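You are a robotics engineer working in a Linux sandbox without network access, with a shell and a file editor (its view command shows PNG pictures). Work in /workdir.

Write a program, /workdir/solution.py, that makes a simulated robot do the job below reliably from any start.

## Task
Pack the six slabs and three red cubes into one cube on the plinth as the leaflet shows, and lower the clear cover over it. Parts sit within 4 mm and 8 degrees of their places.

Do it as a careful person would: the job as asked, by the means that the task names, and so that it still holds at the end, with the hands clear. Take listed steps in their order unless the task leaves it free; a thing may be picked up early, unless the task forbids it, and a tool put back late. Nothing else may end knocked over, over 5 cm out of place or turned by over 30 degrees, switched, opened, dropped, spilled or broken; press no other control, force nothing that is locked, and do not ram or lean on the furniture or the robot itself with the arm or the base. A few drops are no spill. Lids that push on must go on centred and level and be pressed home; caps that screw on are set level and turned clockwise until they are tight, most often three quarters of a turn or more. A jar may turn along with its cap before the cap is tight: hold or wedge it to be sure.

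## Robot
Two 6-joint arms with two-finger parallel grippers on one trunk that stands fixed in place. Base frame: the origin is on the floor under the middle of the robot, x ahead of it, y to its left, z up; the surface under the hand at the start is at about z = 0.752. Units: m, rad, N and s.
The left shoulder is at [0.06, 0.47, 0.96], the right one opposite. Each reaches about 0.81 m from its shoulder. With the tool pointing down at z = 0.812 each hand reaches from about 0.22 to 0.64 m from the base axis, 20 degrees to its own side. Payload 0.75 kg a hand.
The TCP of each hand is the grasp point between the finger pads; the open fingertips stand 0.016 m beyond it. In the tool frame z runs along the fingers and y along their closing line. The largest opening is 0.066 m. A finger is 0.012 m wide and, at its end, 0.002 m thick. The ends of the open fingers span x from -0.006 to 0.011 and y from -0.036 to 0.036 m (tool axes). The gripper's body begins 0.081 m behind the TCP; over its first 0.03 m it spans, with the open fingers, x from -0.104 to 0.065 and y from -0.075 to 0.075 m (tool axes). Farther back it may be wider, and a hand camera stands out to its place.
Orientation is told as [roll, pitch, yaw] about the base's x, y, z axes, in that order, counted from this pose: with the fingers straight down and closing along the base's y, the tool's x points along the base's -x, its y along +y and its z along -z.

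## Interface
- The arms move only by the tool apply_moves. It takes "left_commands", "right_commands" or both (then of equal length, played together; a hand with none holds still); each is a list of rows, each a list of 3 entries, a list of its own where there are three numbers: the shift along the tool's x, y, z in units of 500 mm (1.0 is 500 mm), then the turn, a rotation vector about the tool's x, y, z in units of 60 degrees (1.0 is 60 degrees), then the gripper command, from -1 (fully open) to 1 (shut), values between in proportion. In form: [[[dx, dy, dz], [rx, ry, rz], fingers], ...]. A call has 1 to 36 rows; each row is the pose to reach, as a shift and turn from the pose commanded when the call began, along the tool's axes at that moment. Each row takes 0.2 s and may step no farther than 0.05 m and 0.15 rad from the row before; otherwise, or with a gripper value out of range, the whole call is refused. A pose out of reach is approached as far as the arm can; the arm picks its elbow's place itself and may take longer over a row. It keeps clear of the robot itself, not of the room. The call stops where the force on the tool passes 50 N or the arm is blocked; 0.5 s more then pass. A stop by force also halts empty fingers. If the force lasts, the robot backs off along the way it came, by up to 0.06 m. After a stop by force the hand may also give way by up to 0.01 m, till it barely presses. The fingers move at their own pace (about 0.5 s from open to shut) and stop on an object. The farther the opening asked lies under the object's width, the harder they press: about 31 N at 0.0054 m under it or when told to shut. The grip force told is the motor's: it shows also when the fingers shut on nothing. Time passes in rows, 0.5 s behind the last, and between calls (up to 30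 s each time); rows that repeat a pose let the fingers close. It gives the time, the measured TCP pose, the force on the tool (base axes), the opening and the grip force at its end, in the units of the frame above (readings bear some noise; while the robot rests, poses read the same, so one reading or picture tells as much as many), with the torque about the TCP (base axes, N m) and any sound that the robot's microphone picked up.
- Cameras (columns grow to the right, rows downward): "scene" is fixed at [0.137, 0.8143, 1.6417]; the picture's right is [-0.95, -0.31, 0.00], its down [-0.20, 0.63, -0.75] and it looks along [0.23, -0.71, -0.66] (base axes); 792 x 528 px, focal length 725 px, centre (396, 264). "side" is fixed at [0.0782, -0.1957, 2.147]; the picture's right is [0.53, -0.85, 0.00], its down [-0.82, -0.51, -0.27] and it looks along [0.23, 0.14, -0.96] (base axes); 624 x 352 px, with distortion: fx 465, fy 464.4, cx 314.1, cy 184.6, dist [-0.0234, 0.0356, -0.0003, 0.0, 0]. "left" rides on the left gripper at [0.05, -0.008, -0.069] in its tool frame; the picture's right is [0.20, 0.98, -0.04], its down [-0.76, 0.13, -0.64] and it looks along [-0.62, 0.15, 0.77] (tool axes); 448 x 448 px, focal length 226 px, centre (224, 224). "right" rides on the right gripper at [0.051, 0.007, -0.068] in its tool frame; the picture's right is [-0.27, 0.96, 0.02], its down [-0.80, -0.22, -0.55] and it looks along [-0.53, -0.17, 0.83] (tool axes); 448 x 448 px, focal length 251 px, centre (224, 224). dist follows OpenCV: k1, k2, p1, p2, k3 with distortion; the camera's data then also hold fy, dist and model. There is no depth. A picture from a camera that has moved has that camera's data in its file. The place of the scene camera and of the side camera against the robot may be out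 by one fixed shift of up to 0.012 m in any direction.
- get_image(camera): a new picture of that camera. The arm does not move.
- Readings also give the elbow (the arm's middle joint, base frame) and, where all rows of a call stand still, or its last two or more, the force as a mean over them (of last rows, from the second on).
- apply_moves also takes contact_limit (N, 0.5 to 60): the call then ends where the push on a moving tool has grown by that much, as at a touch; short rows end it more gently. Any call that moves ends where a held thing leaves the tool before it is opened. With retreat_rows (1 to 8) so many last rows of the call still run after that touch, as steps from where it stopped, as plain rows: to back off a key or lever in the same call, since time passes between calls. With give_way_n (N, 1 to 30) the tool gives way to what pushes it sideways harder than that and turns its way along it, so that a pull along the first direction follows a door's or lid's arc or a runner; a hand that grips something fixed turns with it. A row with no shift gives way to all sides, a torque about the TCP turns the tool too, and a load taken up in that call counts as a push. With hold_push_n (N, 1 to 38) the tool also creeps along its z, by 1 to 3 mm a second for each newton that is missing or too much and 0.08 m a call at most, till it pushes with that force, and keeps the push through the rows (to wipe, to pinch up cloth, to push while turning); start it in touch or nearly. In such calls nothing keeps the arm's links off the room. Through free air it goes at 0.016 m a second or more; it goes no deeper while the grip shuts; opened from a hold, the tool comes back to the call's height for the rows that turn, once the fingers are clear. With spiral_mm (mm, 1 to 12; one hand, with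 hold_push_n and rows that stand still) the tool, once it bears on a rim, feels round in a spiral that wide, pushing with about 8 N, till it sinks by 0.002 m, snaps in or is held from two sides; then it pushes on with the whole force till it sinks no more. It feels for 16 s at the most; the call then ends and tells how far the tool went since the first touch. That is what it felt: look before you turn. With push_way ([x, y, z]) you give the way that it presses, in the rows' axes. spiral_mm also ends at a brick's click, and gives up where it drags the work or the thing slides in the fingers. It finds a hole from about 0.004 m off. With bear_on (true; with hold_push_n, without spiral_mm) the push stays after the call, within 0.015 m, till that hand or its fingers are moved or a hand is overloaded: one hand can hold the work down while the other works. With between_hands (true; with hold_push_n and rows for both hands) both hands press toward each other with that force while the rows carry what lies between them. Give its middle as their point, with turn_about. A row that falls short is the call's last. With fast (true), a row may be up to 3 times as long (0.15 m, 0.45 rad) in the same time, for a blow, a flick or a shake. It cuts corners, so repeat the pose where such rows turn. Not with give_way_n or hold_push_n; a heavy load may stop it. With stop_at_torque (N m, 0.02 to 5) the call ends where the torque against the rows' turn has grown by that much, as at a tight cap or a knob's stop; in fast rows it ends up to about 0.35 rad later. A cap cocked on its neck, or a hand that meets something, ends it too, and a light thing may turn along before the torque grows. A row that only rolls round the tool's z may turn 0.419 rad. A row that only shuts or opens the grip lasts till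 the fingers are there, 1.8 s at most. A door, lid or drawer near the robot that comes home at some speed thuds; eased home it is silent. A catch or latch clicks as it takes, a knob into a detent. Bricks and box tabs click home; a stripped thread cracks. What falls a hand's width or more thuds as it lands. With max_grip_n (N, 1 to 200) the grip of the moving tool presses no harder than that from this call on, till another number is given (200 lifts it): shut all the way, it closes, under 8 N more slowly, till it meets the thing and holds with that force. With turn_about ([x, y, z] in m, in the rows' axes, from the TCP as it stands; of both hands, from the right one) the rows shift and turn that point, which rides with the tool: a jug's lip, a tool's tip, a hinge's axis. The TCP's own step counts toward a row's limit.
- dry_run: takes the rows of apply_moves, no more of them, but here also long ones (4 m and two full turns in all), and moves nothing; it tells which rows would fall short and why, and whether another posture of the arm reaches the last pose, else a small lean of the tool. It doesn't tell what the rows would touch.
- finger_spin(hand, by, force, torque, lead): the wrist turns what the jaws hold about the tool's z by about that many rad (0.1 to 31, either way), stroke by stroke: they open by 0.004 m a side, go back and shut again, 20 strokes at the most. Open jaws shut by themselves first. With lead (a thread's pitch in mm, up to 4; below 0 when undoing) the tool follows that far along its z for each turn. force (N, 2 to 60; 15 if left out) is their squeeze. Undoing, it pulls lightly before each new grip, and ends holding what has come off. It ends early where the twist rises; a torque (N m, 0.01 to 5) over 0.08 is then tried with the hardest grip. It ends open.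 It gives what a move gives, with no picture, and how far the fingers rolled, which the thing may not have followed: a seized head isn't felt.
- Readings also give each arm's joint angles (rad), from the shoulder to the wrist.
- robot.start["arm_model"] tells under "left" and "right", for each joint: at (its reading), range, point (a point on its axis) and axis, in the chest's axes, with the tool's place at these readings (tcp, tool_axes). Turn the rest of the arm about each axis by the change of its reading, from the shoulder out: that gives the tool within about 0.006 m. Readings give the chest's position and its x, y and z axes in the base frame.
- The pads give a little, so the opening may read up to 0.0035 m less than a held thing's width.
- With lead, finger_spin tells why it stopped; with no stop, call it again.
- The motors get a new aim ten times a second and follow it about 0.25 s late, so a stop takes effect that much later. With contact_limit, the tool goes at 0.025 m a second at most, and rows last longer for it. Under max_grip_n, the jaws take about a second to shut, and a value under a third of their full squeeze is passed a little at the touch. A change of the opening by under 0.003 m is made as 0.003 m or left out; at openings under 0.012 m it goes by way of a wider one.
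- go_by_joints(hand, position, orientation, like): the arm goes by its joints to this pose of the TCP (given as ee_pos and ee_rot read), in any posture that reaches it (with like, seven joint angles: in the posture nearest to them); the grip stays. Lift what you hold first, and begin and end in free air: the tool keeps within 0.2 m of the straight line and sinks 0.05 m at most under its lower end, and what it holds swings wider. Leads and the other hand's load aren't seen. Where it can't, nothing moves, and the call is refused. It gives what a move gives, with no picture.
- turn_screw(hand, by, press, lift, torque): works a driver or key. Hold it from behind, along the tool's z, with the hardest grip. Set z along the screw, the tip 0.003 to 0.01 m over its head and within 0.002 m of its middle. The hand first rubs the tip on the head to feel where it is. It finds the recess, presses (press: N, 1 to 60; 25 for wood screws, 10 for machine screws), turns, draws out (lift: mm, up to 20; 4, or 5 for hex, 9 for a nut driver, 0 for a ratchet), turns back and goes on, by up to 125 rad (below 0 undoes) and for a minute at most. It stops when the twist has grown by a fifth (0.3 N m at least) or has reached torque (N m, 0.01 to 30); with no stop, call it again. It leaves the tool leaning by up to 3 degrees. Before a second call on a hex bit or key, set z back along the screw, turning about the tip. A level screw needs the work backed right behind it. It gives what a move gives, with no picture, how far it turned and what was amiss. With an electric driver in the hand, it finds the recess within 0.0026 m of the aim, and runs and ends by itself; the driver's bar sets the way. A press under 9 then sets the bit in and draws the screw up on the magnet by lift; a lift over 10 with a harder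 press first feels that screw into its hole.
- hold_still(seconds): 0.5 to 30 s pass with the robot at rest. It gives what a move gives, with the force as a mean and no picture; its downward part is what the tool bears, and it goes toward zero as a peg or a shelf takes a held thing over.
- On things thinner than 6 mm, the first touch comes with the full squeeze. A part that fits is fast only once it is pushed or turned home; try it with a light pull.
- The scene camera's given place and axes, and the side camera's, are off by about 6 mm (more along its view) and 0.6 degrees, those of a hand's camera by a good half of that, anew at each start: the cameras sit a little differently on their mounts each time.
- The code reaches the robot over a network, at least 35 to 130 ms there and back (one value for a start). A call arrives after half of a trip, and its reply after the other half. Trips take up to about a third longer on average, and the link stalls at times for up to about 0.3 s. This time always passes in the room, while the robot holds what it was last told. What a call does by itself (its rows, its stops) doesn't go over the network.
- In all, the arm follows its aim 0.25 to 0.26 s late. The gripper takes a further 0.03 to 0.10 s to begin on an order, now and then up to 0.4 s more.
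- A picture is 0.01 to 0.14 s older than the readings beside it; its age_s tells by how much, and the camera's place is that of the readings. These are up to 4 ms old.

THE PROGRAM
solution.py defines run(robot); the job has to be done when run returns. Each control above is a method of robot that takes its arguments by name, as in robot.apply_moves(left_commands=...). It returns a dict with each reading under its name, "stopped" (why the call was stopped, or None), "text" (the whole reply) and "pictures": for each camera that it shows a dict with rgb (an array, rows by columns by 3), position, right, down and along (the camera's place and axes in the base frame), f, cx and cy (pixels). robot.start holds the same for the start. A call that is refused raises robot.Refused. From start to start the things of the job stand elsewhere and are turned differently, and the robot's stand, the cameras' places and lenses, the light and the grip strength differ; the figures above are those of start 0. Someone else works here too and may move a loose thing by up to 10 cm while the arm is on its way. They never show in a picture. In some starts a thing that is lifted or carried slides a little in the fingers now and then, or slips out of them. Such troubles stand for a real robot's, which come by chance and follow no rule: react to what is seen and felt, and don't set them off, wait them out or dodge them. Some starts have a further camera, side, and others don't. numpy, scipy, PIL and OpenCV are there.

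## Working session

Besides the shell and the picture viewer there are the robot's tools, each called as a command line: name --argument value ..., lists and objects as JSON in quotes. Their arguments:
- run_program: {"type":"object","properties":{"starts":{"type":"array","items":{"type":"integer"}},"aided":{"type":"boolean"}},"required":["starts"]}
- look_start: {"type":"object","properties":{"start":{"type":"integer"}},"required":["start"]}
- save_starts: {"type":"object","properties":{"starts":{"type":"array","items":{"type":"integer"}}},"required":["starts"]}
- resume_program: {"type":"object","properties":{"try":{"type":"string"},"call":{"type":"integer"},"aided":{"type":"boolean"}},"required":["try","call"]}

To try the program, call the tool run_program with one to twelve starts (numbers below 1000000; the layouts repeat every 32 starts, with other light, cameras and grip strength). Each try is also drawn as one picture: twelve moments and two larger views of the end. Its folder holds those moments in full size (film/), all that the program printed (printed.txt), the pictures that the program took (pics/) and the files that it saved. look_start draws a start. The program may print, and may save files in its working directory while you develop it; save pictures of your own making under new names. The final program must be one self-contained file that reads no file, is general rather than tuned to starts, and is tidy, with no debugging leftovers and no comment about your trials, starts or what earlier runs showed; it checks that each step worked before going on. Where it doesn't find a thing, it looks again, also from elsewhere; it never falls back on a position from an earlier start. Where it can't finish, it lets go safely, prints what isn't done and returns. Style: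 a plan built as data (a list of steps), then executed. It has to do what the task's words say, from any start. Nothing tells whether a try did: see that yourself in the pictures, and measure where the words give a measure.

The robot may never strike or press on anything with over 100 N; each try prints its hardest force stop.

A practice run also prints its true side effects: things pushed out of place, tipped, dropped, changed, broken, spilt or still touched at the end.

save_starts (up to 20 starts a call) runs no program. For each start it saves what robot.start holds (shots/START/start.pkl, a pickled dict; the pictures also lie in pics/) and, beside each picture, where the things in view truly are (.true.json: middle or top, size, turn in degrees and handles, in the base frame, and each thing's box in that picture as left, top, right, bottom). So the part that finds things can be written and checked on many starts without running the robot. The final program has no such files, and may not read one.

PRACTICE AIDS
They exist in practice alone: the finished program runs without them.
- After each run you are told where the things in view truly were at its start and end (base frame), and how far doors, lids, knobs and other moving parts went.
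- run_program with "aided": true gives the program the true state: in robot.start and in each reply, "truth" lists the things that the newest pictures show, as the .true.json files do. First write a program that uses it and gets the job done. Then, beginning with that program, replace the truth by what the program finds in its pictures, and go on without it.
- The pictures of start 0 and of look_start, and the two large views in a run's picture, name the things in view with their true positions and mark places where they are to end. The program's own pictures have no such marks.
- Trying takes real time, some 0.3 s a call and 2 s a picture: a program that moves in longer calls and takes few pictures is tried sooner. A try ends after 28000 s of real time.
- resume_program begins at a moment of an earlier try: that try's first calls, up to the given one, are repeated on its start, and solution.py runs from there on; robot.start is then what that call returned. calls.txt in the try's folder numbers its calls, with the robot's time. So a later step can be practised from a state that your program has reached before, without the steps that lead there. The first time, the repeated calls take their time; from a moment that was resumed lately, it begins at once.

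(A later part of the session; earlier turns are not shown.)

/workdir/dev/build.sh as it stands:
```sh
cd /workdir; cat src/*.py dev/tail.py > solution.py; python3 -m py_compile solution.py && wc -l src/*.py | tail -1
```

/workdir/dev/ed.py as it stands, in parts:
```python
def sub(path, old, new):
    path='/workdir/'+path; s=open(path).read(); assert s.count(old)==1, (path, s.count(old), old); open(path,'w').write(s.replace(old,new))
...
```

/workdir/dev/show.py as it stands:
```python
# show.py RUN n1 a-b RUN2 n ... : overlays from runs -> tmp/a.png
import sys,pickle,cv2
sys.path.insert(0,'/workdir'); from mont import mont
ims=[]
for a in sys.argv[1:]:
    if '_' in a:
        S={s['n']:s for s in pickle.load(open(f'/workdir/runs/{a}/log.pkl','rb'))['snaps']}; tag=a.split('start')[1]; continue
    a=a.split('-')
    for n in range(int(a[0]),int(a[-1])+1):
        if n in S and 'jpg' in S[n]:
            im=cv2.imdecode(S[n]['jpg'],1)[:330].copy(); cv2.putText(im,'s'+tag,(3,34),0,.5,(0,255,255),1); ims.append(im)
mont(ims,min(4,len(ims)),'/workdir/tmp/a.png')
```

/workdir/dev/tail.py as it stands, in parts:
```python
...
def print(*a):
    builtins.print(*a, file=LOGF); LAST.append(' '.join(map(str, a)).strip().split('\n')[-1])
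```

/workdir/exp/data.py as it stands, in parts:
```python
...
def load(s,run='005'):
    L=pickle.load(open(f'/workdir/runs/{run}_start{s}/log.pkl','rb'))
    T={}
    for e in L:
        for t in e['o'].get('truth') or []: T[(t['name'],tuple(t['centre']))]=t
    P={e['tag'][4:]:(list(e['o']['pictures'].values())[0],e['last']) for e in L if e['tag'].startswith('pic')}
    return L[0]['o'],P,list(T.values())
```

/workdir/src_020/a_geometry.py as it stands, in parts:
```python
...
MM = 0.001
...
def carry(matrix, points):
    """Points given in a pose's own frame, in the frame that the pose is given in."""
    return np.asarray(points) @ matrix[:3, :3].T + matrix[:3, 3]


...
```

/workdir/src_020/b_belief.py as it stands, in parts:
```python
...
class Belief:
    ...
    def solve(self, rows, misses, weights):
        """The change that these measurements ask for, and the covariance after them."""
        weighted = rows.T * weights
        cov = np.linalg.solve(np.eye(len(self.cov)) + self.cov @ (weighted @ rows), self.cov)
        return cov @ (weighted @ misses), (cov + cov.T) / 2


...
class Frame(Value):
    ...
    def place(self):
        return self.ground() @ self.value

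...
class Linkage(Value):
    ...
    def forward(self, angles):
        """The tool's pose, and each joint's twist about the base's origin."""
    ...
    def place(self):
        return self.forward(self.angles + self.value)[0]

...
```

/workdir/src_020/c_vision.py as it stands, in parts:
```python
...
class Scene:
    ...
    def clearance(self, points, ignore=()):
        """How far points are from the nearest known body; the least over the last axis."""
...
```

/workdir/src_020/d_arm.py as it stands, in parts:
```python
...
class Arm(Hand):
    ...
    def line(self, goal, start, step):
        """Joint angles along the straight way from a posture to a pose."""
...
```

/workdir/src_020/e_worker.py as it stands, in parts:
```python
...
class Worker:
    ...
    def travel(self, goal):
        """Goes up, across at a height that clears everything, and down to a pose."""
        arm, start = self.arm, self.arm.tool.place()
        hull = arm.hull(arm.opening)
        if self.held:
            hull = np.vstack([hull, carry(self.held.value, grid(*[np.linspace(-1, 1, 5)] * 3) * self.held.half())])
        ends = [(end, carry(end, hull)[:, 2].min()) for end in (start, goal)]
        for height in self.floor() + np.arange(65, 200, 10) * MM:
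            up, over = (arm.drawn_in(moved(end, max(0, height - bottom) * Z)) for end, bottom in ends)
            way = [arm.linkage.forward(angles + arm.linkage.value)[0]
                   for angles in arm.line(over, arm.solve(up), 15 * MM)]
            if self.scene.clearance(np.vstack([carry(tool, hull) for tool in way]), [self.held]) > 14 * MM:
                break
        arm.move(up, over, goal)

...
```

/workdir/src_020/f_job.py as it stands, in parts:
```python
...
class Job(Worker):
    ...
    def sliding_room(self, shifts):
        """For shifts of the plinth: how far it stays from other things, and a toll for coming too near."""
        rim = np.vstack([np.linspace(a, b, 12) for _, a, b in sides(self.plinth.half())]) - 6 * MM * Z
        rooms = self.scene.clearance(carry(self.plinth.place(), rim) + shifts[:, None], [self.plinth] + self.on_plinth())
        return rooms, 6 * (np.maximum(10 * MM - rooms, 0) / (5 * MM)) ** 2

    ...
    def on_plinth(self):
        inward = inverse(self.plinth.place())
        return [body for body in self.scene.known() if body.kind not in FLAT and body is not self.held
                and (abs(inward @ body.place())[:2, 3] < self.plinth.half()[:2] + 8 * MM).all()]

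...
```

```bash
cd /workdir && grep -v '^   #\|miss' runs/021_start131/trace.txt | cut -c1-260 | head -60
```

```text
STEP lower the cover over the cube call 3 k 1.048
  grip right cover [533.2 -251.4 847.9] lean 10 -10 w [24.7 38.7] cost 0.1
Setback in 'lower the cover over the cube': the cover thing is no longer where it was
STEP lower the cover over the cube call 8 k 1.048
  SEEN [354.5 13.0] cr[0.1 0.0 0.8] y-0 t0 re[0.7 -0.1 0.4] y-0 t0 re[0.0 0.0 0.0] y0 t0 gr[-0.1 0.3 0.6] y0 t0 bl[0.0 -0.2 0.2] y0 t0 cr[-0.7 1.9 0.9] y-1 t0 gr[-0.5 1.1 -0.0] y-1 t0 bl[-0.1 -0.3 0.5] y-0 t0 re[0.5 1.0 0.1] y-0 t0
  TRUE [355.0 15.0] cr[-0.2 0.2 0.0] y0 t0 re[0.2 -0.6 0.0] y0 t0 gr[0.0 0.6 -0.5] y0 t0 bl[0.4 -0.2 -0.5] y0 t0 cr[0.4 0.8 -0.3] y0 t0 gr[0.2 0.4 -0.7] y0 t0 bl[0.3 -1.0 -0.7] y0 t0 re[0.8 0.3 -0.3] y0 t0
  no grip
  grip right cover [486.8 -198.4 796.9] lean 45 45 w [24.7 38.7] cost 6.2
  gripped [24.7 24.4]
   hold cover 0.95>0.95 [ 0.1  0.3  0.1 -0.2  0.5 -0.5]
STEP lower the cover over the cube call 86 k 1.048
  grip right cover [282.6 -150.3 780.7] lean 10 10 w [24.7 38.7] cost 0.1
  gripped [24.7 23.7]
   hold cover 0.84>0.84 [-0.5 -0.1  0.2  0.1  0.  -0.1]
  SEEN [354.0 12.8] cr[0.1 0.2 0.8] y-0 t0 re[0.5 -0.1 0.4] y-0 t0 re[0.0 0.0 0.0] y-0 t0 gr[-0.1 0.3 0.6] y0 t0 bl[0.2 -0.2 0.3] y0 t0 cr[0.0 -0.8 0.9] y-1 t0 gr[-0.2 0.3 0.1] y-1 t1 bl[-0.9 -0.7 0.3] y-0 t0 re[-0.4 -1.4 0.1] y-1 t0 co[-1.2 -1.1 0.1] y-0 t0
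  TRUE [355.0 15.0] cr[0.5 -1.0 0.0] y0 t0 re[-0.1 -1.5 0.0] y0 t0 gr[-0.2 -0.4 -0.5] y0 t0 bl[0.2 -1.2 -0.5] y0 t0 cr[-0.3 -2.2 -0.3] y0 t0 gr[-0.3 -1.5 -0.7] y0 t0 bl[0.1 -2.0 -0.7] y0 t0 re[0.1 -2.6 -0.3] y0 t0 co[-0.7 -2.9 -0.6] y0 t0
STEP push the plinth back to where it stood call 154 k 1.048
   shove left cover [  9.2 -35.8  -0. ] 0.9459695273219808 0.024 [ 11.1 -40.8 -90.6]
  SEEN [362.1 -17.1] cr[0.1 0.2 0.8] y-0 t0 re[0.5 -0.1 0.4] y-0 t0 re[0.0 0.0 -0.0] y0 t0 gr[-0.1 0.3 0.6] y0 t0 bl[0.2 -0.2 0.3] y0 t0 cr[0.2 -1.1 0.9] y-1 t0 gr[-0.1 -0.1 0.2] y-1 t1 bl[-0.8 -0.7 0.3] y-0 t0 re[-0.4 -1.1 0.1] y-0 t0 co[-1.4 -2.7 0.1] y-0 t0
  TRUE [363.0 -15.0] cr[0.3 -1.2 0.0] y0 t0 re[0.4 -1.4 0.0] y0 t0 gr[-0.1 -1.6 -0.5] y0 t0 bl[0.4 -0.8 -0.5] y0 t0 cr[0.2 -1.0 -0.3] y-0 t0 gr[0.5 -0.6 -0.7] y0 t0 bl[0.1 -1.4 -0.7] y-0 t0 re[-0.3 -1.8 -0.3] y-0 t0 co[-0.8 -2.9 -0.6] y-0 t0
STEP push the plinth back to where it stood call 172 k 1.048
   shove left cover [ 11.4 -41.5  -0. ] 0.023170594657661334 0.012 [ 11.  -40.8 -90.6]
  SEEN [371.4 -52.9] cr[0.1 0.2 0.8] y-0 t0 re[0.5 -0.1 0.4] y-0 t0 re[0.0 0.0 -0.0] y-0 t0 gr[-0.0 0.3 0.6] y0 t0 bl[0.3 -0.3 0.3] y0 t0 cr[0.1 -1.4 0.9] y-1 t0 gr[0.1 -0.5 0.2] y-1 t1 bl[-0.6 -1.1 0.3] y-0 t0 re[-0.4 -1.4 0.2] y-0 t0 co[-1.4 -3.1 0.1] y-0 t0
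  TRUE [373.0 -51.0] cr[-0.7 -1.0 0.0] y0 t0 re[-0.5 -1.1 0.0] y0 t0 gr[-0.1 -1.6 -0.5] y0 t0 bl[0.1 -1.7 -0.5] y0 t0 cr[0.2 -1.0 -0.3] y-0 t0 gr[-0.7 -1.3 -0.7] y0 t0 bl[-0.9 -1.2 -0.7] y-0 t0 re[-0.3 -1.8 -0.3] y-0 t0 co[-2.0 -3.6 -0.6] y-0 t0
STEP centre the cover call 190 k 1.048
  grip right cover [370.9 -56.2 805.6] lean 0 -0 w [24.7 38.7] cost 0.3
  gripped [24.7 24.4]
   hold cover 0.89>0.89 [-0.3  0.  -0.1  0.3 -0.2  0.3]
  SEEN [371.8 -53.2] cr[0.1 0.2 0.8] y-0 t0 re[0.5 -0.1 0.4] y-0 t0 re[0.0 0.0 -0.0] y0 t0 gr[-0.0 0.2 0.7] y0 t0 bl[0.3 -0.3 0.3] y0 t0 cr[-0.1 -0.7 0.9] y-0 t0 gr[-0.0 -0.0 0.2] y-1 t1 bl[-0.8 -0.6 0.3] y-0 t0 re[-0.6 -1.1 0.5] y-0 t0 co[0.0 -1.2 -0.2] y-0 t
  TRUE [373.0 -51.0] cr[-0.7 -1.0 0.0] y0 t0 re[-0.5 -1.1 0.0] y0 t0 gr[-0.0 -1.6 -0.5] y0 t0 bl[0.4 -0.8 -0.5] y0 t0 cr[0.2 -1.0 -0.2] y-0 t0 gr[-0.7 -1.3 -0.7] y0 t0 bl[-0.9 -1.2 -0.7] y-0 t0 re[-0.3 -1.8 -0.2] y-0 t0 co[-0.3 -1.0 -0.6] y-0 t0
The cube is packed and covered.
```

View /workdir/runs/021_start131/film.png

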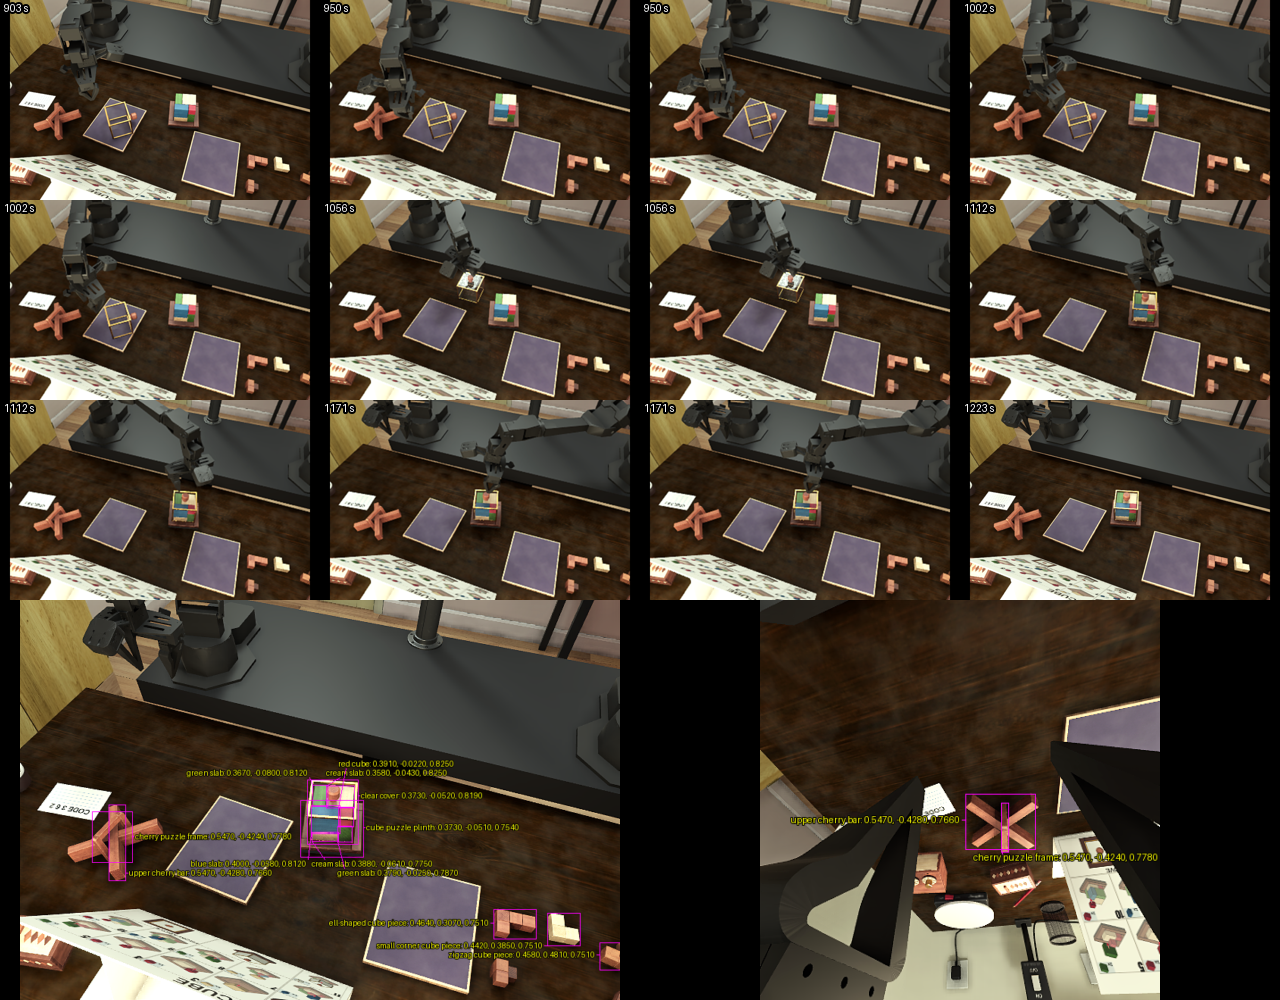

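```bash
cd /workdir && ls shots | head -40; python3 - <<'E'
import json,glob
for f in sorted(glob.glob('shots/*/pics/*scene*.true.json'))+sorted(glob.glob('shots/*/*scene*.true.json')):
    d=json.load(open(f))
    items=d if isinstance(d,list) else d.get('things',d)
    for t in items:
        if 'plinth' in t['name']: print(f.split('/')[1],t.get('centre'),t.get('yaw'))
E
```

```text
0
1
10
11
12
13
14
15
2
3
4
5
6
7
8
9
0 [0.483, -0.007, 0.764] -95.0
1 [0.482, -0.02, 0.761] 168.0
10 [0.442, -0.015, 0.763] -48.0
11 [0.506, 0.101, 0.765] -178.0
12 [0.404, -0.031, 0.754] 2.0
14 [0.41, 0.03, 0.753] 36.0
2 [0.392, 0.046, 0.769] -13.0
3 [0.408, -0.04, 0.754] -165.0
4 [0.454, 0.068, 0.755] 67.0
5 [0.492, -0.054, 0.755] -13.0
7 [0.465, 0.023, 0.756] -68.0
9 [0.492, -0.039, 0.768] -86.0
```

View /workdir/start0/pics/000_scene.png

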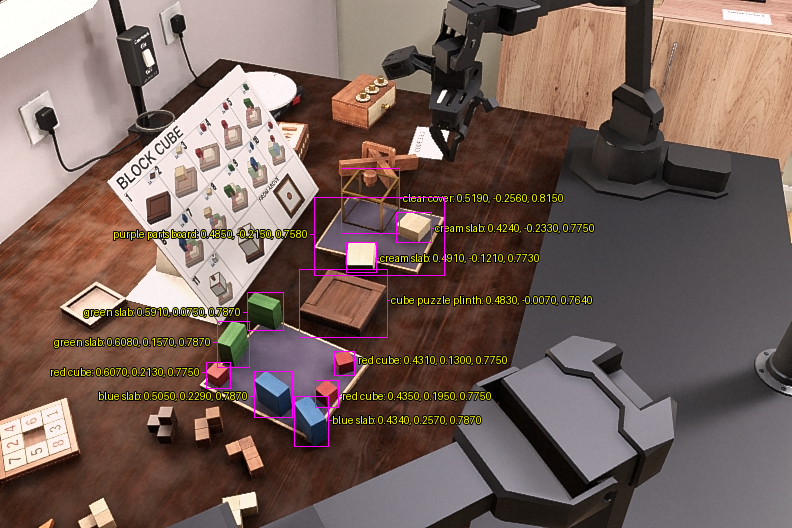

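```bash
cd /workdir && ls tmp/*.png | head -40; ls pics | head; ls runs/020_start139/ runs/020_start139/pics | head -30; python3 - <<'E'
import json,glob,cv2,numpy as np
ims=[]
for s in (0,1,2,3,4,5,7,9,10,11,12,14):
    f=glob.glob(f'shots/{s}/pics/*scene*.true.json')[0]
    d=json.load(open(f)); items=d if isinstance(d,list) else d.get('things',d)
    t=[t for t in items if 'plinth' in t['name']][0]
    b=t['box']; im=cv2.imread(f.replace('.true.json','.png'))
    cx,cy=int((b[0]+b[2])/2),int((b[1]+b[3])/2)
    c=cv2.resize(cv2.getRectSubPix(im,(110,90),(cx,cy)),None,fx=3,fy=3,interpolation=cv2.INTER_CUBIC)
    cv2.putText(c,f"{s} {t['yaw']}",(3,16),0,.55,(0,255,255),1); ims.append(c)
cv2.imwrite('tmp/pl.png',np.vstack([np.hstack(ims[i:i+4]) for i in (0,4,8)]))
E
```

```text
tmp/a.png
tmp/b.png
tmp/c.png
tmp/fp0.png
tmp/s0.png
tmp/s1.png
tmp/s10.png
tmp/s11.png
tmp/s14.png
tmp/s2.png
tmp/s3.png
tmp/s4.png
tmp/s5.png
tmp/s6.png
tmp/s7.png
tmp/s9.png
runs/020_start139/:
calls.txt
film
film.png
log.pkl
pics
printed.txt
solution.py
trace.txt

runs/020_start139/pics:
000_left.json
000_left.png
000_right.json
000_right.png
000_scene.json
000_scene.png
000_side.json
000_side.png
007_left.json
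007_left.png
010_left.json
010_left.png
014_left.json
014_left.png
018_left.json
018_left.png
021_left.json
021_left.png
024_left.json
```

View /workdir/tmp/pl.png

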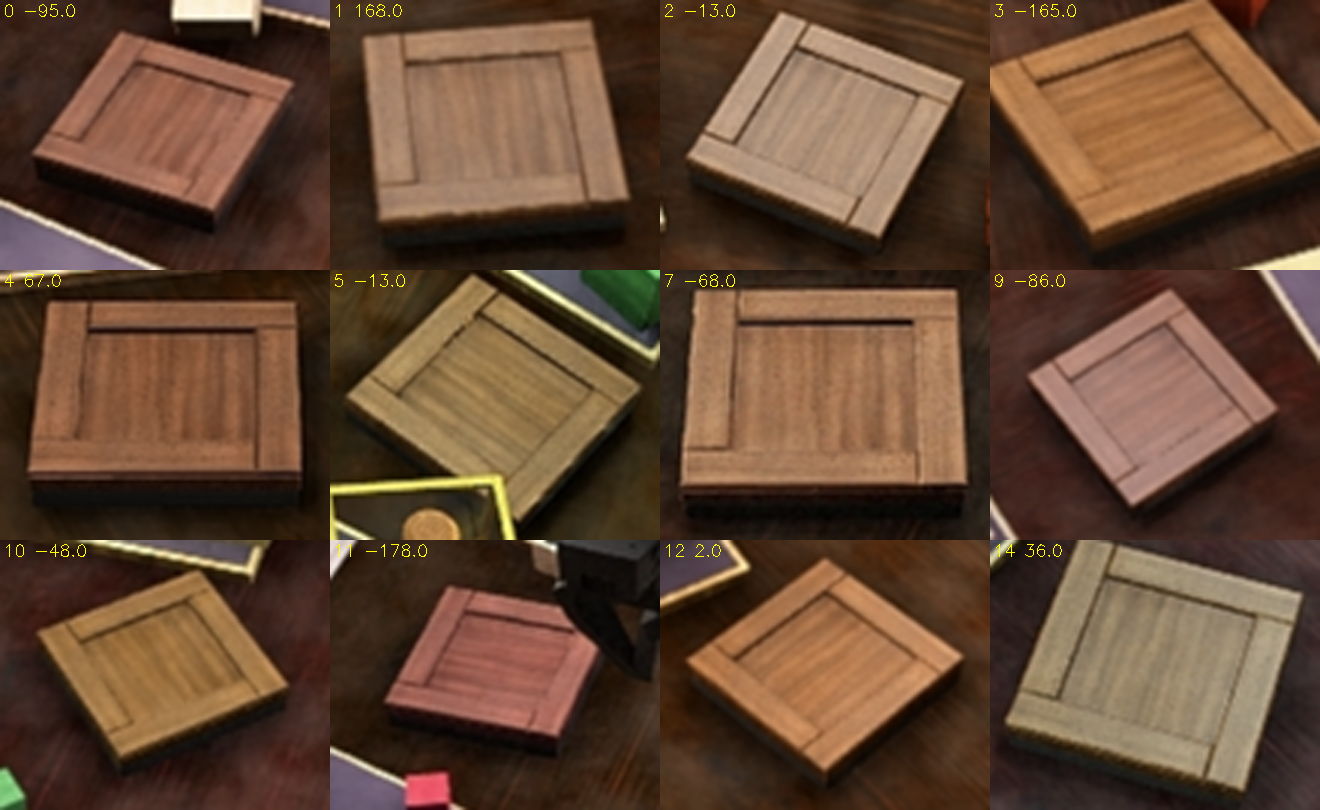

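```bash
cd /workdir/dev && cat ed.py && python3 - <<'E'
from ed import *
sub(J,'''        rooms = self.scene.clearance(carry(self.plinth.place(), rim) + shifts[:, None], [self.plinth] + self.on_plinth())
''','''        rims = carry(self.plinth.place(), rim) + shifts[:, None]
        rooms = self.scene.clearance(rims, [self.plinth] + self.on_plinth())
''')
sub(W,'''            way = [arm.linkage.forward(angles + arm.linkage.value)[0]
                   for angles in arm.line(over, arm.solve(up), 15 * MM)]
''','''            raised = arm.line(up, arm.linkage.angles, np.inf)[-1]
            way = [arm.linkage.forward(angles + arm.linkage.value)[0] for angles in arm.line(over, raised, 15 * MM)]
''')
E
cd .. && bash dev/build.sh && cat src/*.py | grep -v '^ *trace(' | awk 'length>120{print NR": "length": "$0}'; cat dev/ends.sh dev/sum.py
```

```text
def sub(path, old, new):
    path='/workdir/'+path; s=open(path).read(); assert s.count(old)==1, (path, s.count(old), old); open(path,'w').write(s.replace(old,new))
def cut(path,a,b,new):
    path='/workdir/'+path; s=open(path).read(); i=s.index(a); j=s.index(b,i); open(path,'w').write(s[:i]+new+s[j:])
G,B,V,A,W,J=['src/'+n+'.py' for n in 'a_geometry b_belief c_vision d_arm e_worker f_job'.split()]
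 1834 total
# ends.sh PREFIX : per run the setbacks and the last true state
cd /workdir; for r in runs/$1_start*; do echo "$(basename $r) $(grep TRUE $r/trace.txt | tail -1 | python3 -c "
import re,sys,math
l=sys.stdin.read(); m=re.findall(r'([a-z]{2})\[(\S+) (\S+) (\S+)\] y(\S+) t(\S+)',l)
print(len(m),'worst part %.1f'%max(math.hypot(*map(float,a[1:4])) for a in m if a[0]!='co'),'cover',['%.1f'%math.hypot(*map(float,a[1:4])) for a in m if a[0]=='co'],'yaw',max(abs(int(a[4])) for a in m))") $(python3 dev/sum.py $(basename $r) | grep -e SETBACK -e 'Not done' | sed 's/SETBACK: //' | cut -c1-48 | tr '\n' ';')"; done
# sum.py RUN [from_pic [to_pic]] : trace without the picture lines (lower parts dropped from SEEN/TRUE unless ALL=1)
import sys,re,os
lo=int(sys.argv[2]) if len(sys.argv)>2 else 0; hi=int(sys.argv[3]) if len(sys.argv)>3 else 1e9
n=0; seen=set()
for l in open(f'/workdir/runs/{sys.argv[1]}/trace.txt'):
    m=re.match(r'\s+#(\d+)',l)
    if m: n=int(m[1]); seen=set(); continue
    if not lo<=n<=hi or l.strip().startswith(('miss','calib','gripped')) or l in seen: continue
    seen.add(l)
    l=l.rstrip().replace('pack the ','').replace(' part at cell','')
    if l.strip().startswith(('SEEN','TRUE')):
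        if os.environ.get('NOSEEN'): continue
        l=re.sub(r' y-?0(?= )','',l); l=re.sub(r' t-?0\b','',l)
        p=re.split(r' (?=[a-z]{2}\[)',l)
        if len(p)>6 and not os.environ.get('ALL'): l=' '.join(p[:1]+['..']+p[6:])
    l=re.sub(r"Setback in '[^']*'",'SETBACK',l); l=re.sub(r' k \d\.\d+$','',l)
    print((f'#{n} ' if not l.startswith(' ') else '')+l[:230])
```

run_program --starts '[16,17,18,19,20,21,162,164,165,167]' --aided true

```text
start 16: the program ran to its end; ended at 941 s after 657 calls; force stops 0; side effects: none; picture: runs/022_start16/film.png
truly, at the start (base frame, m): cube puzzle plinth middle [0.511, 0.015, 0.756], turned 78.0 degrees; cream slab middle [0.461, -0.149, 0.767], turned -30.0 degrees; red cube middle [0.414, 0.288, 0.767], turned -5.0 degrees; red cube middle [0.618, 0.202, 0.756], turned -143.0 degrees; green slab middle [0.534, 0.239, 0.778], turned 85.0 degrees; blue slab middle [0.401, 0.206, 0.778], turned 7.0 degrees; cream slab middle [0.462, -0.23, 0.767], turned -150.0 degrees; green slab middle [0.566, 0.14, 0.778], turned -45.0 degrees; blue slab middle [0.47, 0.217, 0.778], turned 4.0 degrees; red cube middle [0.482, 0.109, 0.756], turned 151.0 degrees; clear cover middle [0.564, -0.163, 0.803], turned 92.0 degrees; purple parts board middle [0.53, -0.165, 0.75], turned -77.0 degrees; purple parts board middle [0.501, 0.212, 0.75], turned -99.0 degrees; ell-shaped cube piece middle [0.461, 0.368, 0.754], turned -67.0 degrees; left-screw cube piece middle [0.543, 0.352, 0.763], turned 88.0 degrees; small corner cube piece middle [0.413, 0.438, 0.755], turned -84.0 degrees
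truly, at the end (base frame, m): cube puzzle plinth middle [0.485, 0.025, 0.756], turned 78.0 degrees; cream slab middle [0.477, 0.038, 0.819], turned 78.0 degrees; red cube middle [0.486, 0.025, 0.797], turned 168.0 degrees; red cube middle [0.512, 0.043, 0.819], turned -102.0 degrees; green slab middle [0.501, 0.045, 0.786], turned -12.0 degrees; blue slab middle [0.505, 0.01, 0.808], turned 168.0 degrees; cream slab middle [0.494, 0.012, 0.774], turned -12.0 degrees; green slab middle [0.471, 0.006, 0.808], turned -12.0 degrees; blue slab middle [0.466, 0.041, 0.786], turned 168.0 degrees; red cube middle [0.46, 0.008, 0.774], turned -102.0 degrees; clear cover middle [0.486, 0.025, 0.814], turned 78.0 degrees; ell-shaped cube piece middle [0.461, 0.368, 0.754], turned -67.0 degrees; tee-shaped cube piece middle [0.503, 0.555, 0.754], turned -72.0 degrees; left-screw cube piece middle [0.543, 0.352, 0.763], turned 88.0 degrees; code card middle [0.533, -0.531, 0.746], turned -78.0 degrees; cherry puzzle frame middle [0.587, -0.365, 0.782], turned -2.0 degrees
done 219 333MB The cube is packed and covered.

start 17: the program ran to its end; ended at 845 s after 636 calls; force stops 0; side effects: none; picture: runs/022_start17/film.png
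truly, at the start (base frame, m): cube puzzle plinth middle [0.464, -0.036, 0.752], turned -108.0 degrees; cream slab middle [0.418, -0.152, 0.763], turned -16.0 degrees; red cube middle [0.429, 0.172, 0.763], turned -10.0 degrees; red cube middle [0.421, 0.088, 0.763], turned 81.0 degrees; green slab middle [0.586, 0.173, 0.774], turned -81.0 degrees; blue slab middle [0.527, 0.208, 0.774], turned -87.0 degrees; cream slab middle [0.416, -0.238, 0.763], turned 44.0 degrees; green slab middle [0.499, 0.171, 0.774], turned -122.0 degrees; blue slab middle [0.568, 0.091, 0.774], turned -101.0 degrees; red cube middle [0.474, 0.076, 0.763], turned -141.0 degrees; clear cover middle [0.526, -0.213, 0.8], turned 179.0 degrees; purple parts board middle [0.471, -0.246, 0.746], turned -117.0 degrees; purple parts board middle [0.502, 0.146, 0.746], turned -85.0 degrees; ell-shaped cube piece middle [0.509, 0.294, 0.75], turned -130.0 degrees; small corner cube piece middle [0.47, 0.372, 0.75], turned -94.0 degrees; left-screw cube piece middle [0.569, 0.278, 0.759], turned 87.0 degrees
truly, at the end (base frame, m): cube puzzle plinth middle [0.462, -0.037, 0.752], turned -107.0 degrees; cream slab middle [0.47, -0.051, 0.771], turned 163.0 degrees; red cube middle [0.462, -0.037, 0.795], turned 163.0 degrees; red cube middle [0.434, -0.052, 0.771], turned -107.0 degrees; green slab middle [0.48, -0.018, 0.783], turned 163.0 degrees; blue slab middle [0.444, -0.019, 0.783], turned -17.0 degrees; cream slab middle [0.455, -0.023, 0.818], turned -107.0 degrees; green slab middle [0.445, -0.056, 0.806], turned 163.0 degrees; blue slab middle [0.481, -0.055, 0.806], turned 163.0 degrees; red cube middle [0.491, -0.022, 0.818], turned -107.0 degrees; clear cover middle [0.463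, -0.036, 0.812], turned -17.0 degrees; cherry puzzle frame middle [0.508, -0.44, 0.776], turned -12.0 degrees; upper cherry bar middle [0.507, -0.444, 0.765], turned 33.0 degrees; lower cherry bar middle [0.507, -0.444, 0.765], turned -57.0 degrees; small corner cube piece middle [0.47, 0.372, 0.75], turned -94.0 degrees; zigzag cube piece middle [0.494, 0.456, 0.75], turned 118.0 degrees
done 219 351MB The cube is packed and covered.

start 18: the program ran to its end; ended at 900 s after 658 calls; force stops 0; side effects: none; picture: runs/022_start18/film.png
truly, at the start (base frame, m): cube puzzle plinth middle [0.457, -0.012, 0.763], turned -59.0 degrees; cream slab middle [0.47, -0.158, 0.774], turned 6.0 degrees; red cube middle [0.404, 0.204, 0.774], turned 71.0 degrees; red cube middle [0.641, 0.144, 0.763], turned 173.0 degrees; green slab middle [0.509, 0.178, 0.786], turned -168.0 degrees; blue slab middle [0.469, 0.232, 0.786], turned 48.0 degrees; cream slab middle [0.493, -0.286, 0.774], turned -62.0 degrees; green slab middle [0.577, 0.257, 0.786], turned 30.0 degrees; blue slab middle [0.41, 0.134, 0.786], turned 24.0 degrees; red cube middle [0.57, 0.209, 0.774], turned 132.0 degrees; clear cover middle [0.588, -0.214, 0.813], turned -84.0 degrees; purple parts board middle [0.494, 0.17, 0.757], turned -76.0 degrees; ell-shaped cube piece middle [0.464, 0.33, 0.761], turned -118.0 degrees; left-screw cube piece middle [0.532, 0.316, 0.771], turned 108.0 degrees; purple parts board middle [0.535, -0.207, 0.757], turned -83.0 degrees; small corner cube piece middle [0.41, 0.415, 0.762], turned -30.0 degrees
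truly, at the end (base frame, m): cube puzzle plinth middle [0.459, -0.01, 0.763], turned -59.0 degrees; cream slab middle [0.456, -0.026, 0.783], turned 121.0 degrees; red cube middle [0.427, -0.002, 0.783], turned 121.0 degrees; red cube middle [0.493, -0.018, 0.831], turned 10.0 degrees; green slab middle [0.487, -0.007, 0.795], turned 121.0 degrees; blue slab middle [0.458, 0.017, 0.795], turned 121.0 degrees; cream slab middle [0.464, 0.007, 0.831], turned -59.0 degrees; green slab middle [0.433, -0.012, 0.819], turned 121.0 degrees; blue slab middle [0.462, -0.036, 0.819], turned 121.0 degrees; red cube middle [0.46, -0.01, 0.807], turned 121.0 degrees; clear cover middle [0.459, -0.009, 0.826], turned 31.0 degrees; small corner cube piece middle [0.41, 0.415, 0.762], turned -30.0 degrees; zigzag cube piece middle [0.424, 0.506, 0.761], turned -114.0 degrees; ell-shaped cube piece middle [0.464, 0.33, 0.761], turned -118.0 degrees; teal small triangle middle [0.394, 0.599, 0.756], turned -75.0 degrees; tee-shaped cube piece middle [0.507, 0.496, 0.761], turned 34.0 degrees
done 225 346MB The cube is packed and covered.

start 19: the program ran to its end; ended at 1056 s after 726 calls; force stops 0; side effects: none; picture: runs/022_start19/film.png
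truly, at the start (base frame, m): cube puzzle plinth middle [0.49, -0.107, 0.756], turned -86.0 degrees; cream slab middle [0.44, -0.283, 0.767], turned -74.0 degrees; red cube middle [0.649, 0.124, 0.767], turned -32.0 degrees; red cube middle [0.425, 0.135, 0.756], turned -137.0 degrees; green slab middle [0.554, 0.155, 0.779], turned -63.0 degrees; blue slab middle [0.612, 0.102, 0.779], turned 35.0 degrees; cream slab middle [0.435, -0.362, 0.767], turned 99.0 degrees; green slab middle [0.593, 0.015, 0.779], turned 154.0 degrees; blue slab middle [0.519, 0.114, 0.779], turned 162.0 degrees; red cube middle [0.5, 0.182, 0.767], turned 117.0 degrees; clear cover middle [0.526, -0.262, 0.806], turned -175.0 degrees; purple parts board middle [0.513, -0.292, 0.75], turned -83.0 degrees; purple parts board middle [0.537, 0.096, 0.75], turned -108.0 degrees; ell-shaped cube piece middle [0.495, 0.266, 0.755], turned -117.0 degrees; left-screw cube piece middle [0.586, 0.252, 0.764], turned 110.0 degrees; cherry puzzle frame middle [0.535, -0.474, 0.781], turned -10.0 degrees
truly, at the end (base frame, m): cube puzzle plinth middle [0.488, -0.081, 0.756], turned -86.0 degrees; cream slab middle [0.476, -0.071, 0.824], turned -176.0 degrees; red cube middle [0.511, -0.056, 0.824], turned 4.0 degrees; red cube middle [0.489, -0.082, 0.8], turned 94.0 degrees; green slab middle [0.499, -0.057, 0.788], turned -176.0 degrees; blue slab middle [0.513, -0.092, 0.812], turned -176.0 degrees; cream slab middle [0.501, -0.093, 0.776], turned -86.0 degrees; green slab middle [0.479, -0.107, 0.812], turned -176.0 degrees; blue slab middle [0.464, -0.072, 0.788], turned -176.0 degrees; red cube middle [0.467, -0.108, 0.776], turned -176.0 degrees; clear cover middle [0.489, -0.081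, 0.819], turned 5.0 degrees; zigzag cube piece middle [0.486, 0.444, 0.755], turned -65.0 degrees; small corner cube piece middle [0.478, 0.351, 0.754], turned -91.0 degrees; cherry puzzle frame middle [0.535, -0.474, 0.781], turned -10.0 degrees; upper cherry bar middle [0.534, -0.478, 0.769], turned 35.0 degrees; teal small triangle middle [0.488, 0.54, 0.748], turned -83.0 degrees
done 242 391MB The cube is packed and covered.

start 20: the program ran to its end; ended at 915 s after 659 calls; force stops 0; side effects: none; picture: runs/022_start20/film.png
truly, at the start (base frame, m): cube puzzle plinth middle [0.47, 0.014, 0.755], turned -99.0 degrees; cream slab middle [0.425, -0.101, 0.762], turned -35.0 degrees; red cube middle [0.424, 0.251, 0.766], turned -156.0 degrees; red cube middle [0.589, 0.183, 0.766], turned -74.0 degrees; green slab middle [0.486, 0.269, 0.778], turned -75.0 degrees; blue slab middle [0.578, 0.241, 0.778], turned 167.0 degrees; cream slab middle [0.377, -0.217, 0.761], turned -102.0 degrees; green slab middle [0.558, 0.118, 0.767], turned 177.0 degrees; blue slab middle [0.409, 0.185, 0.778], turned -167.0 degrees; red cube middle [0.498, 0.143, 0.766], turned -94.0 degrees; clear cover middle [0.545, -0.209, 0.804], turned 69.0 degrees; purple parts board middle [0.496, -0.189, 0.748], turned -83.0 degrees; cherry puzzle frame middle [0.517, -0.373, 0.779], turned -9.0 degrees; upper cherry bar middle [0.517, -0.377, 0.767], turned 36.0 degrees; lower cherry bar middle [0.516, -0.377, 0.767], turned -54.0 degrees; purple parts board middle [0.498, 0.216, 0.748], turned -89.0 degrees
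truly, at the end (base frame, m): 
done 226 355MB The cube is packed and covered.

start 21: the program ran to its end; ended at 963 s after 683 calls; force stops 0; side effects: none; picture: runs/022_start21/film.png
truly, at the start (base frame, m): 
truly, at the end (base frame, m): 
truly, parts that move: timer dial turns from 0 (shut) to 355 (open) degrees: 0 at the start, 0 to 0 on the way, 0 at the end; sliding lid of the secret box slides from 0 (shut) to 68 (open) mm: 0 at the start, 0 to 0 on the way, 0 at the end
done 231 362MB The cube is packed and covered.

start 162: the program ran to its end; ended at 729 s after 562 calls; force stops 0; side effects: none; picture: runs/022_start162/film.png
truly, at the start (base frame, m): cube puzzle plinth middle [0.392, 0.046, 0.769], turned -13.0 degrees; cream slab middle [0.398, -0.078, 0.78], turned 71.0 degrees; red cube middle [0.604, 0.281, 0.78], turned -28.0 degrees; red cube middle [0.385, 0.199, 0.769], turned 19.0 degrees; green slab middle [0.532, 0.211, 0.791], turned 10.0 degrees; blue slab middle [0.454, 0.225, 0.791], turned -22.0 degrees; cream slab middle [0.414, -0.226, 0.78], turned -6.0 degrees; green slab middle [0.602, 0.208, 0.791], turned -127.0 degrees; blue slab middle [0.452, 0.293, 0.791], turned 157.0 degrees; red cube middle [0.427, 0.147, 0.78], turned -172.0 degrees; clear cover middle [0.509, -0.189, 0.817], turned -141.0 degrees; purple parts board middle [0.427, -0.146, 0.763], turned -58.0 degrees; purple parts board middle [0.514, 0.221, 0.763], turned -99.0 degrees; ell-shaped cube piece middle [0.472, 0.389, 0.768], turned -72.0 degrees; left-screw cube piece middle [0.562, 0.352, 0.778], turned 85.0 degrees; small corner cube piece middle [0.452, 0.472, 0.778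], turned -135.0 degrees
truly, at the end (base frame, m): cube puzzle plinth middle [0.389, 0.049, 0.769], turned -13.0 degrees; cream slab middle [0.381, 0.064, 0.836], turned 77.0 degrees; red cube middle [0.418, 0.068, 0.836], turned -13.0 degrees; red cube middle [0.39, 0.05, 0.813], turned 56.0 degrees; green slab middle [0.406, 0.07, 0.801], turned -13.0 degrees; blue slab middle [0.369, 0.066, 0.801], turned 167.0 degrees; cream slab middle [0.399, 0.036, 0.789], turned -103.0 degrees; green slab middle [0.373, 0.03, 0.824], turned 167.0 degrees; blue slab middle [0.41, 0.033, 0.824], turned 167.0 degrees; red cube middle [0.362, 0.032, 0.789], turned -13.0 degrees; clear cover middle [0.39, 0.051, 0.831], turned 167.0 degrees; small corner cube piece middle [0.452, 0.472, 0.778], turned -135.0 degrees; code card middle [0.424, -0.505, 0.759], turned -87.0 degrees; ell-shaped cube piece middle [0.472, 0.389, 0.768], turned -72.0 degrees; cherry puzzle frame middle [0.503, -0.35, 0.795], turned -11.0 degrees; upper cherry bar middle [0.502, -0.354, 0.782], turned 34.0 degrees
truly, parts that move: sliding lid of the secret box slides from 0 (shut) to 68 (open) mm: 0 at the start, 0 to 0 on the way, 0 at the end
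done 197 321MB The cube is packed and covered.

start 164: the program ran to its end; ended at 868 s after 622 calls; force stops 0; side effects: none; picture: runs/022_start164/film.png
truly, at the start (base frame, m): cube puzzle plinth middle [0.454, 0.068, 0.755], turned 67.0 degrees; cream slab middle [0.422, -0.088, 0.765], turned 50.0 degrees; red cube middle [0.553, 0.284, 0.765], turned 8.0 degrees; red cube middle [0.492, 0.312, 0.765], turned 74.0 degrees; green slab middle [0.595, 0.271, 0.777], turned 105.0 degrees; blue slab middle [0.415, 0.254, 0.777], turned -3.0 degrees; cream slab middle [0.467, -0.157, 0.765], turned -117.0 degrees; green slab middle [0.596, 0.182, 0.777], turned -75.0 degrees; blue slab middle [0.509, 0.261, 0.777], turned -170.0 degrees; red cube middle [0.415, 0.199, 0.765], turned -65.0 degrees; clear cover middle [0.566, -0.164, 0.803], turned 97.0 degrees; purple parts board middle [0.51, 0.238, 0.748], turned -103.0 degrees; ell-shaped cube piece middle [0.454, 0.403, 0.754], turned -58.0 degrees; left-screw cube piece middle [0.549, 0.366, 0.765], turned 22.0 degrees; purple parts board middle [0.519, -0.135, 0.748], turned -88.0 degrees; small corner cube piece middle [0.421, 0.485, 0.754], turned -70.0 degrees
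truly, at the end (base frame, m): cube puzzle plinth middle [0.428, 0.048, 0.755], turned 67.0 degrees; cream slab middle [0.435, 0.033, 0.774], turned 157.0 degrees; red cube middle [0.429, 0.049, 0.798], turned 157.0 degrees; red cube middle [0.398, 0.036, 0.774], turned 157.0 degrees; green slab middle [0.449, 0.065, 0.786], turned -23.0 degrees; blue slab middle [0.446, 0.028, 0.809], turned -23.0 degrees; cream slab middle [0.423, 0.063, 0.821], turned -23.0 degrees; green slab middle [0.409, 0.031, 0.809], turned 157.0 degrees; blue slab middle [0.412, 0.068, 0.786], turned -23.0 degrees; red cube middle [0.46, 0.06, 0.821], turned 67.0 degrees; clear cover middle [0.428, 0.048, 0.816], turned 67.0 degrees; small corner cube piece middle [0.421, 0.485, 0.754], turned -70.0 degrees; ell-shaped cube piece middle [0.454, 0.403, 0.754], turned -58.0 degrees; zigzag cube piece middle [0.433, 0.577, 0.754], turned -104.0 degrees; code card middle [0.514, -0.491, 0.745], turned -80.0 degrees; left-screw cube piece middle [0.549, 0.366, 0.765], turned 22.0 degrees
truly, parts that move: timer dial turns from 0 (shut) to 355 (open) degrees: 0 at the start, 0 to 0 on the way, 0 at the end
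done 217 339MB The cube is packed and covered.

start 165: the program ran to its end; ended at 891 s after 607 calls; force stops 0; side effects: none; picture: runs/022_start165/film.png
truly, at the start (base frame, m): cube puzzle plinth middle [0.491, -0.054, 0.755], turned -13.0 degrees; cream slab middle [0.387, -0.199, 0.766], turned 81.0 degrees; red cube middle [0.387, 0.15, 0.766], turned -161.0 degrees; red cube middle [0.369, 0.097, 0.766], turned -58.0 degrees; green slab middle [0.553, 0.113, 0.777], turned 53.0 degrees; blue slab middle [0.455, 0.183, 0.777], turned -67.0 degrees; cream slab middle [0.387, -0.29, 0.766], turned 117.0 degrees; green slab middle [0.524, 0.042, 0.777], turned -24.0 degrees; blue slab middle [0.451, 0.123, 0.777], turned 5.0 degrees; red cube middle [0.452, 0.064, 0.766], turned 131.0 degrees; clear cover middle [0.511, -0.191, 0.803], turned 124.0 degrees; purple parts board middle [0.464, -0.239, 0.749], turned -91.0 degrees; purple parts board middle [0.468, 0.116, 0.749], turned -101.0 degrees; ell-shaped cube piece middle [0.42, 0.288, 0.763], turned -98.0 degrees; left-screw cube piece middle [0.492, 0.269, 0.762], turned 161.0 degrees; block cube leaflet middle [0.698, -0.136, 0.874], turned -88.0 degrees
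truly, at the end (base frame, m): cube puzzle plinth middle [0.492, -0.055, 0.755], turned -13.0 degrees; cream slab middle [0.501, -0.068, 0.774], turned -103.0 degrees; red cube middle [0.493, -0.055, 0.797], turned -103.0 degrees; red cube middle [0.52, -0.038, 0.819], turned -13.0 degrees; green slab middle [0.509, -0.035, 0.785], turned -13.0 degrees; blue slab middle [0.473, -0.04, 0.785], turned -13.0 degrees; cream slab middle [0.484, -0.042, 0.819], turned -103.0 degrees; green slab middle [0.477, -0.075, 0.808], turned -13.0 degrees; blue slab middle [0.513, -0.071, 0.808], turned 167.0 degrees; red cube middle [0.466, -0.073, 0.774], turned -13.0 degrees; clear cover middle [0.493, -0.055, 0.814], turned -103.0 degrees; zigzag cube piece middle [0.392, 0.443, 0.754], turned -45.0 degrees; small corner cube piece middle [0.38, 0.378, 0.753], turned -103.0 degrees; teal small triangle middle [0.369, 0.558, 0.748], turned -78.0 degrees; tee-shaped cube piece middle [0.471, 0.472, 0.754], turned -34.0 degrees; ell-shaped cube piece middle [0.42, 0.288, 0.763], turned -98.0 degrees
done 205 339MB The cube is packed and covered.

start 167: the program ran to its end; ended at 878 s after 678 calls; force stops 0; side effects: none; picture: runs/022_start167/film.png
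truly, at the start (base frame, m): cube puzzle plinth middle [0.465, 0.023, 0.756], turned -68.0 degrees; cream slab middle [0.431, -0.14, 0.767], turned 7.0 degrees; red cube middle [0.419, 0.287, 0.767], turned 43.0 degrees; red cube middle [0.449, 0.215, 0.767], turned -66.0 degrees; green slab middle [0.597, 0.279, 0.78], turned 56.0 degrees; blue slab middle [0.595, 0.145, 0.78], turned -179.0 degrees; cream slab middle [0.425, -0.221, 0.767], turned -26.0 degrees; green slab middle [0.499, 0.29, 0.78], turned 90.0 degrees; blue slab middle [0.501, 0.228, 0.78], turned -66.0 degrees; red cube middle [0.581, 0.222, 0.767], turned 50.0 degrees; clear cover middle [0.56, -0.157, 0.808], turned -164.0 degrees; purple parts board middle [0.505, -0.166, 0.748], turned -72.0 degrees; purple parts board middle [0.503, 0.228, 0.748], turned -88.0 degrees; ell-shaped cube piece middle [0.463, 0.391, 0.753], turned -46.0 degrees; left-screw cube piece middle [0.55, 0.359, 0.761], turned 67.0 degrees; small corner cube piece middle [0.439, 0.464, 0.752], turned -80.0 degrees
truly, at the end (base frame, m): cube puzzle plinth middle [0.459, 0.054, 0.756], turned -68.0 degrees; cream slab middle [0.477, 0.047, 0.777], turned 112.0 degrees; red cube middle [0.46, 0.053, 0.803], turned 112.0 degrees; green slab middle [0.462, 0.082, 0.79], turned -158.0 degrees; blue slab middle [0.489, 0.051, 0.816], turned -158.0 degrees; cream slab middle [0.444, 0.06, 0.829], turned -68.0 degrees; green slab middle [0.458, 0.025, 0.816], turned 22.0 degrees; blue slab middle [0.431, 0.056, 0.79], turned 22.0 degrees; red cube middle [0.475, 0.087, 0.829], turned -68.0 degrees; clear cover middle [0.46, 0.055, 0.823], turned -158.0 degrees; ell-shaped cube piece middle [0.463, 0.391, 0.753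], turned -46.0 degrees; code card middle [0.471, -0.518, 0.744], turned -82.0 degrees; cherry puzzle frame middle [0.538, -0.357, 0.779], turned -7.0 degrees; upper cherry bar middle [0.537, -0.361, 0.767], turned 38.0 degrees; lower cherry bar middle [0.537, -0.362, 0.767], turned -52.0 degrees; left-screw cube piece middle [0.55, 0.359, 0.761], turned 67.0 degrees
done 238 358MB The cube is packed and covered.
```

```bash
cd /workdir && bash dev/ends.sh 022 2>&1 | cut -c1-300; cd dev; python3 - <<'E'
import pickle
for r in ('022_start18','022_start162'):
    L=pickle.load(open(f'../runs/{r}/log.pkl','rb'))
    last=None
    for s in L['snaps']:
        if s['truth']:
            cur=[(t['centre'],t['yaw'],t['tilt']) for t in s['truth'] if t['name'].startswith('red') and t['tilt']>30]
            if cur!=last and cur and s['n']%6==0: print(r,s['n'],cur); last=cur
E
cd ..; python3 dev/show.py 022_start18 222 223 224 225 2>&1 | tail -1
```

```text
022_start16 10 worst part 1.6 cover ['1.0'] yaw 0 #22 the cream thing is no longer where it was;
022_start162 10 worst part 1.7 cover ['2.3'] yaw 21 
022_start164 10 worst part 1.5 cover ['0.3'] yaw 0 
022_start165 10 worst part 1.6 cover ['1.0'] yaw 0 
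022_start167 10 worst part 2.1 cover ['1.5'] yaw 0 #31 the part caught on something;#40 stopped in row 7 (right hand): the held thin;
022_start17 10 worst part 1.1 cover ['1.5'] yaw 0 
022_start18 10 worst part 1.4 cover ['1.0'] yaw 21 
022_start19 10 worst part 1.8 cover ['1.0'] yaw 1 
022_start20 9 worst part 1.6 cover [] yaw 1 #31 stopped in row 6 (right hand): the held thin;#176 stopped in row 7 (right hand): the held thi;
022_start21 10 worst part 1.6 cover ['1.0'] yaw 0 #124 stopped in row 7 (left hand): the held thin;
022_start18 6 [([0.641, 0.144, 0.763], 173.0, 90)]
022_start18 138 [([0.387, 0.004, 0.86], 164.0, 91)]
022_start18 144 [([0.381, 0.007, 0.843], 149.0, 92)]
022_start18 150 [([0.382, 0.005, 0.831], 21.0, 90)]
022_start18 174 [([0.382, 0.005, 0.831], 60.0, 90)]
022_start18 186 [([0.383, 0.003, 0.831], 46.0, 90)]
022_start18 192 [([0.384, 0.003, 0.831], -134.0, 90)]
022_start18 198 [([0.394, -0.014, 0.831], 51.0, 90)]
022_start18 204 [([0.438, -0.026, 0.831], -143.0, 90)]
022_start18 210 [([0.449, -0.045, 0.831], 75.0, 90)]
022_start18 216 [([0.493, -0.018, 0.831], -143.0, 90)]
022_start18 222 [([0.493, -0.018, 0.831], 2.0, 90)]
022_start162 6 [([0.385, 0.199, 0.769], 19.0, 90)]
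022_start162 48 [([0.342, 0.025, 0.853], 50.0, 89)]
022_start162 54 [([0.343, 0.024, 0.813], 105.0, 90)]
022_start162 60 [([0.343, 0.024, 0.813], -64.0, 90)]
022_start162 72 [([0.343, 0.022, 0.813], -33.0, 90)]
022_start162 78 [([0.343, 0.022, 0.813], -34.0, 90)]
022_start162 90 [([0.344, 0.021, 0.813], -45.0, 90)]
022_start162 102 [([0.344, 0.021, 0.813], -61.0, 90)]
022_start162 114 [([0.344, 0.023, 0.812], 72.0, 90)]
022_start162 120 [([0.344, 0.023, 0.813], 7.0, 90)]
022_start162 132 [([0.344, 0.023, 0.813], 68.0, 90)]
022_start162 144 [([0.344, 0.023, 0.813], 86.0, 90)]
022_start162 150 [([0.344, 0.023, 0.813], 75.0, 90)]
022_start162 174 [([0.343, 0.022, 0.813], 65.0, 90)]
022_start162 180 [([0.35, 0.059, 0.813], 53.0, 90)]
022_start162 186 [([0.39, 0.049, 0.813], 12.0, 90)]
022_start162 192 [([0.39, 0.05, 0.813], -41.0, 90)]
```

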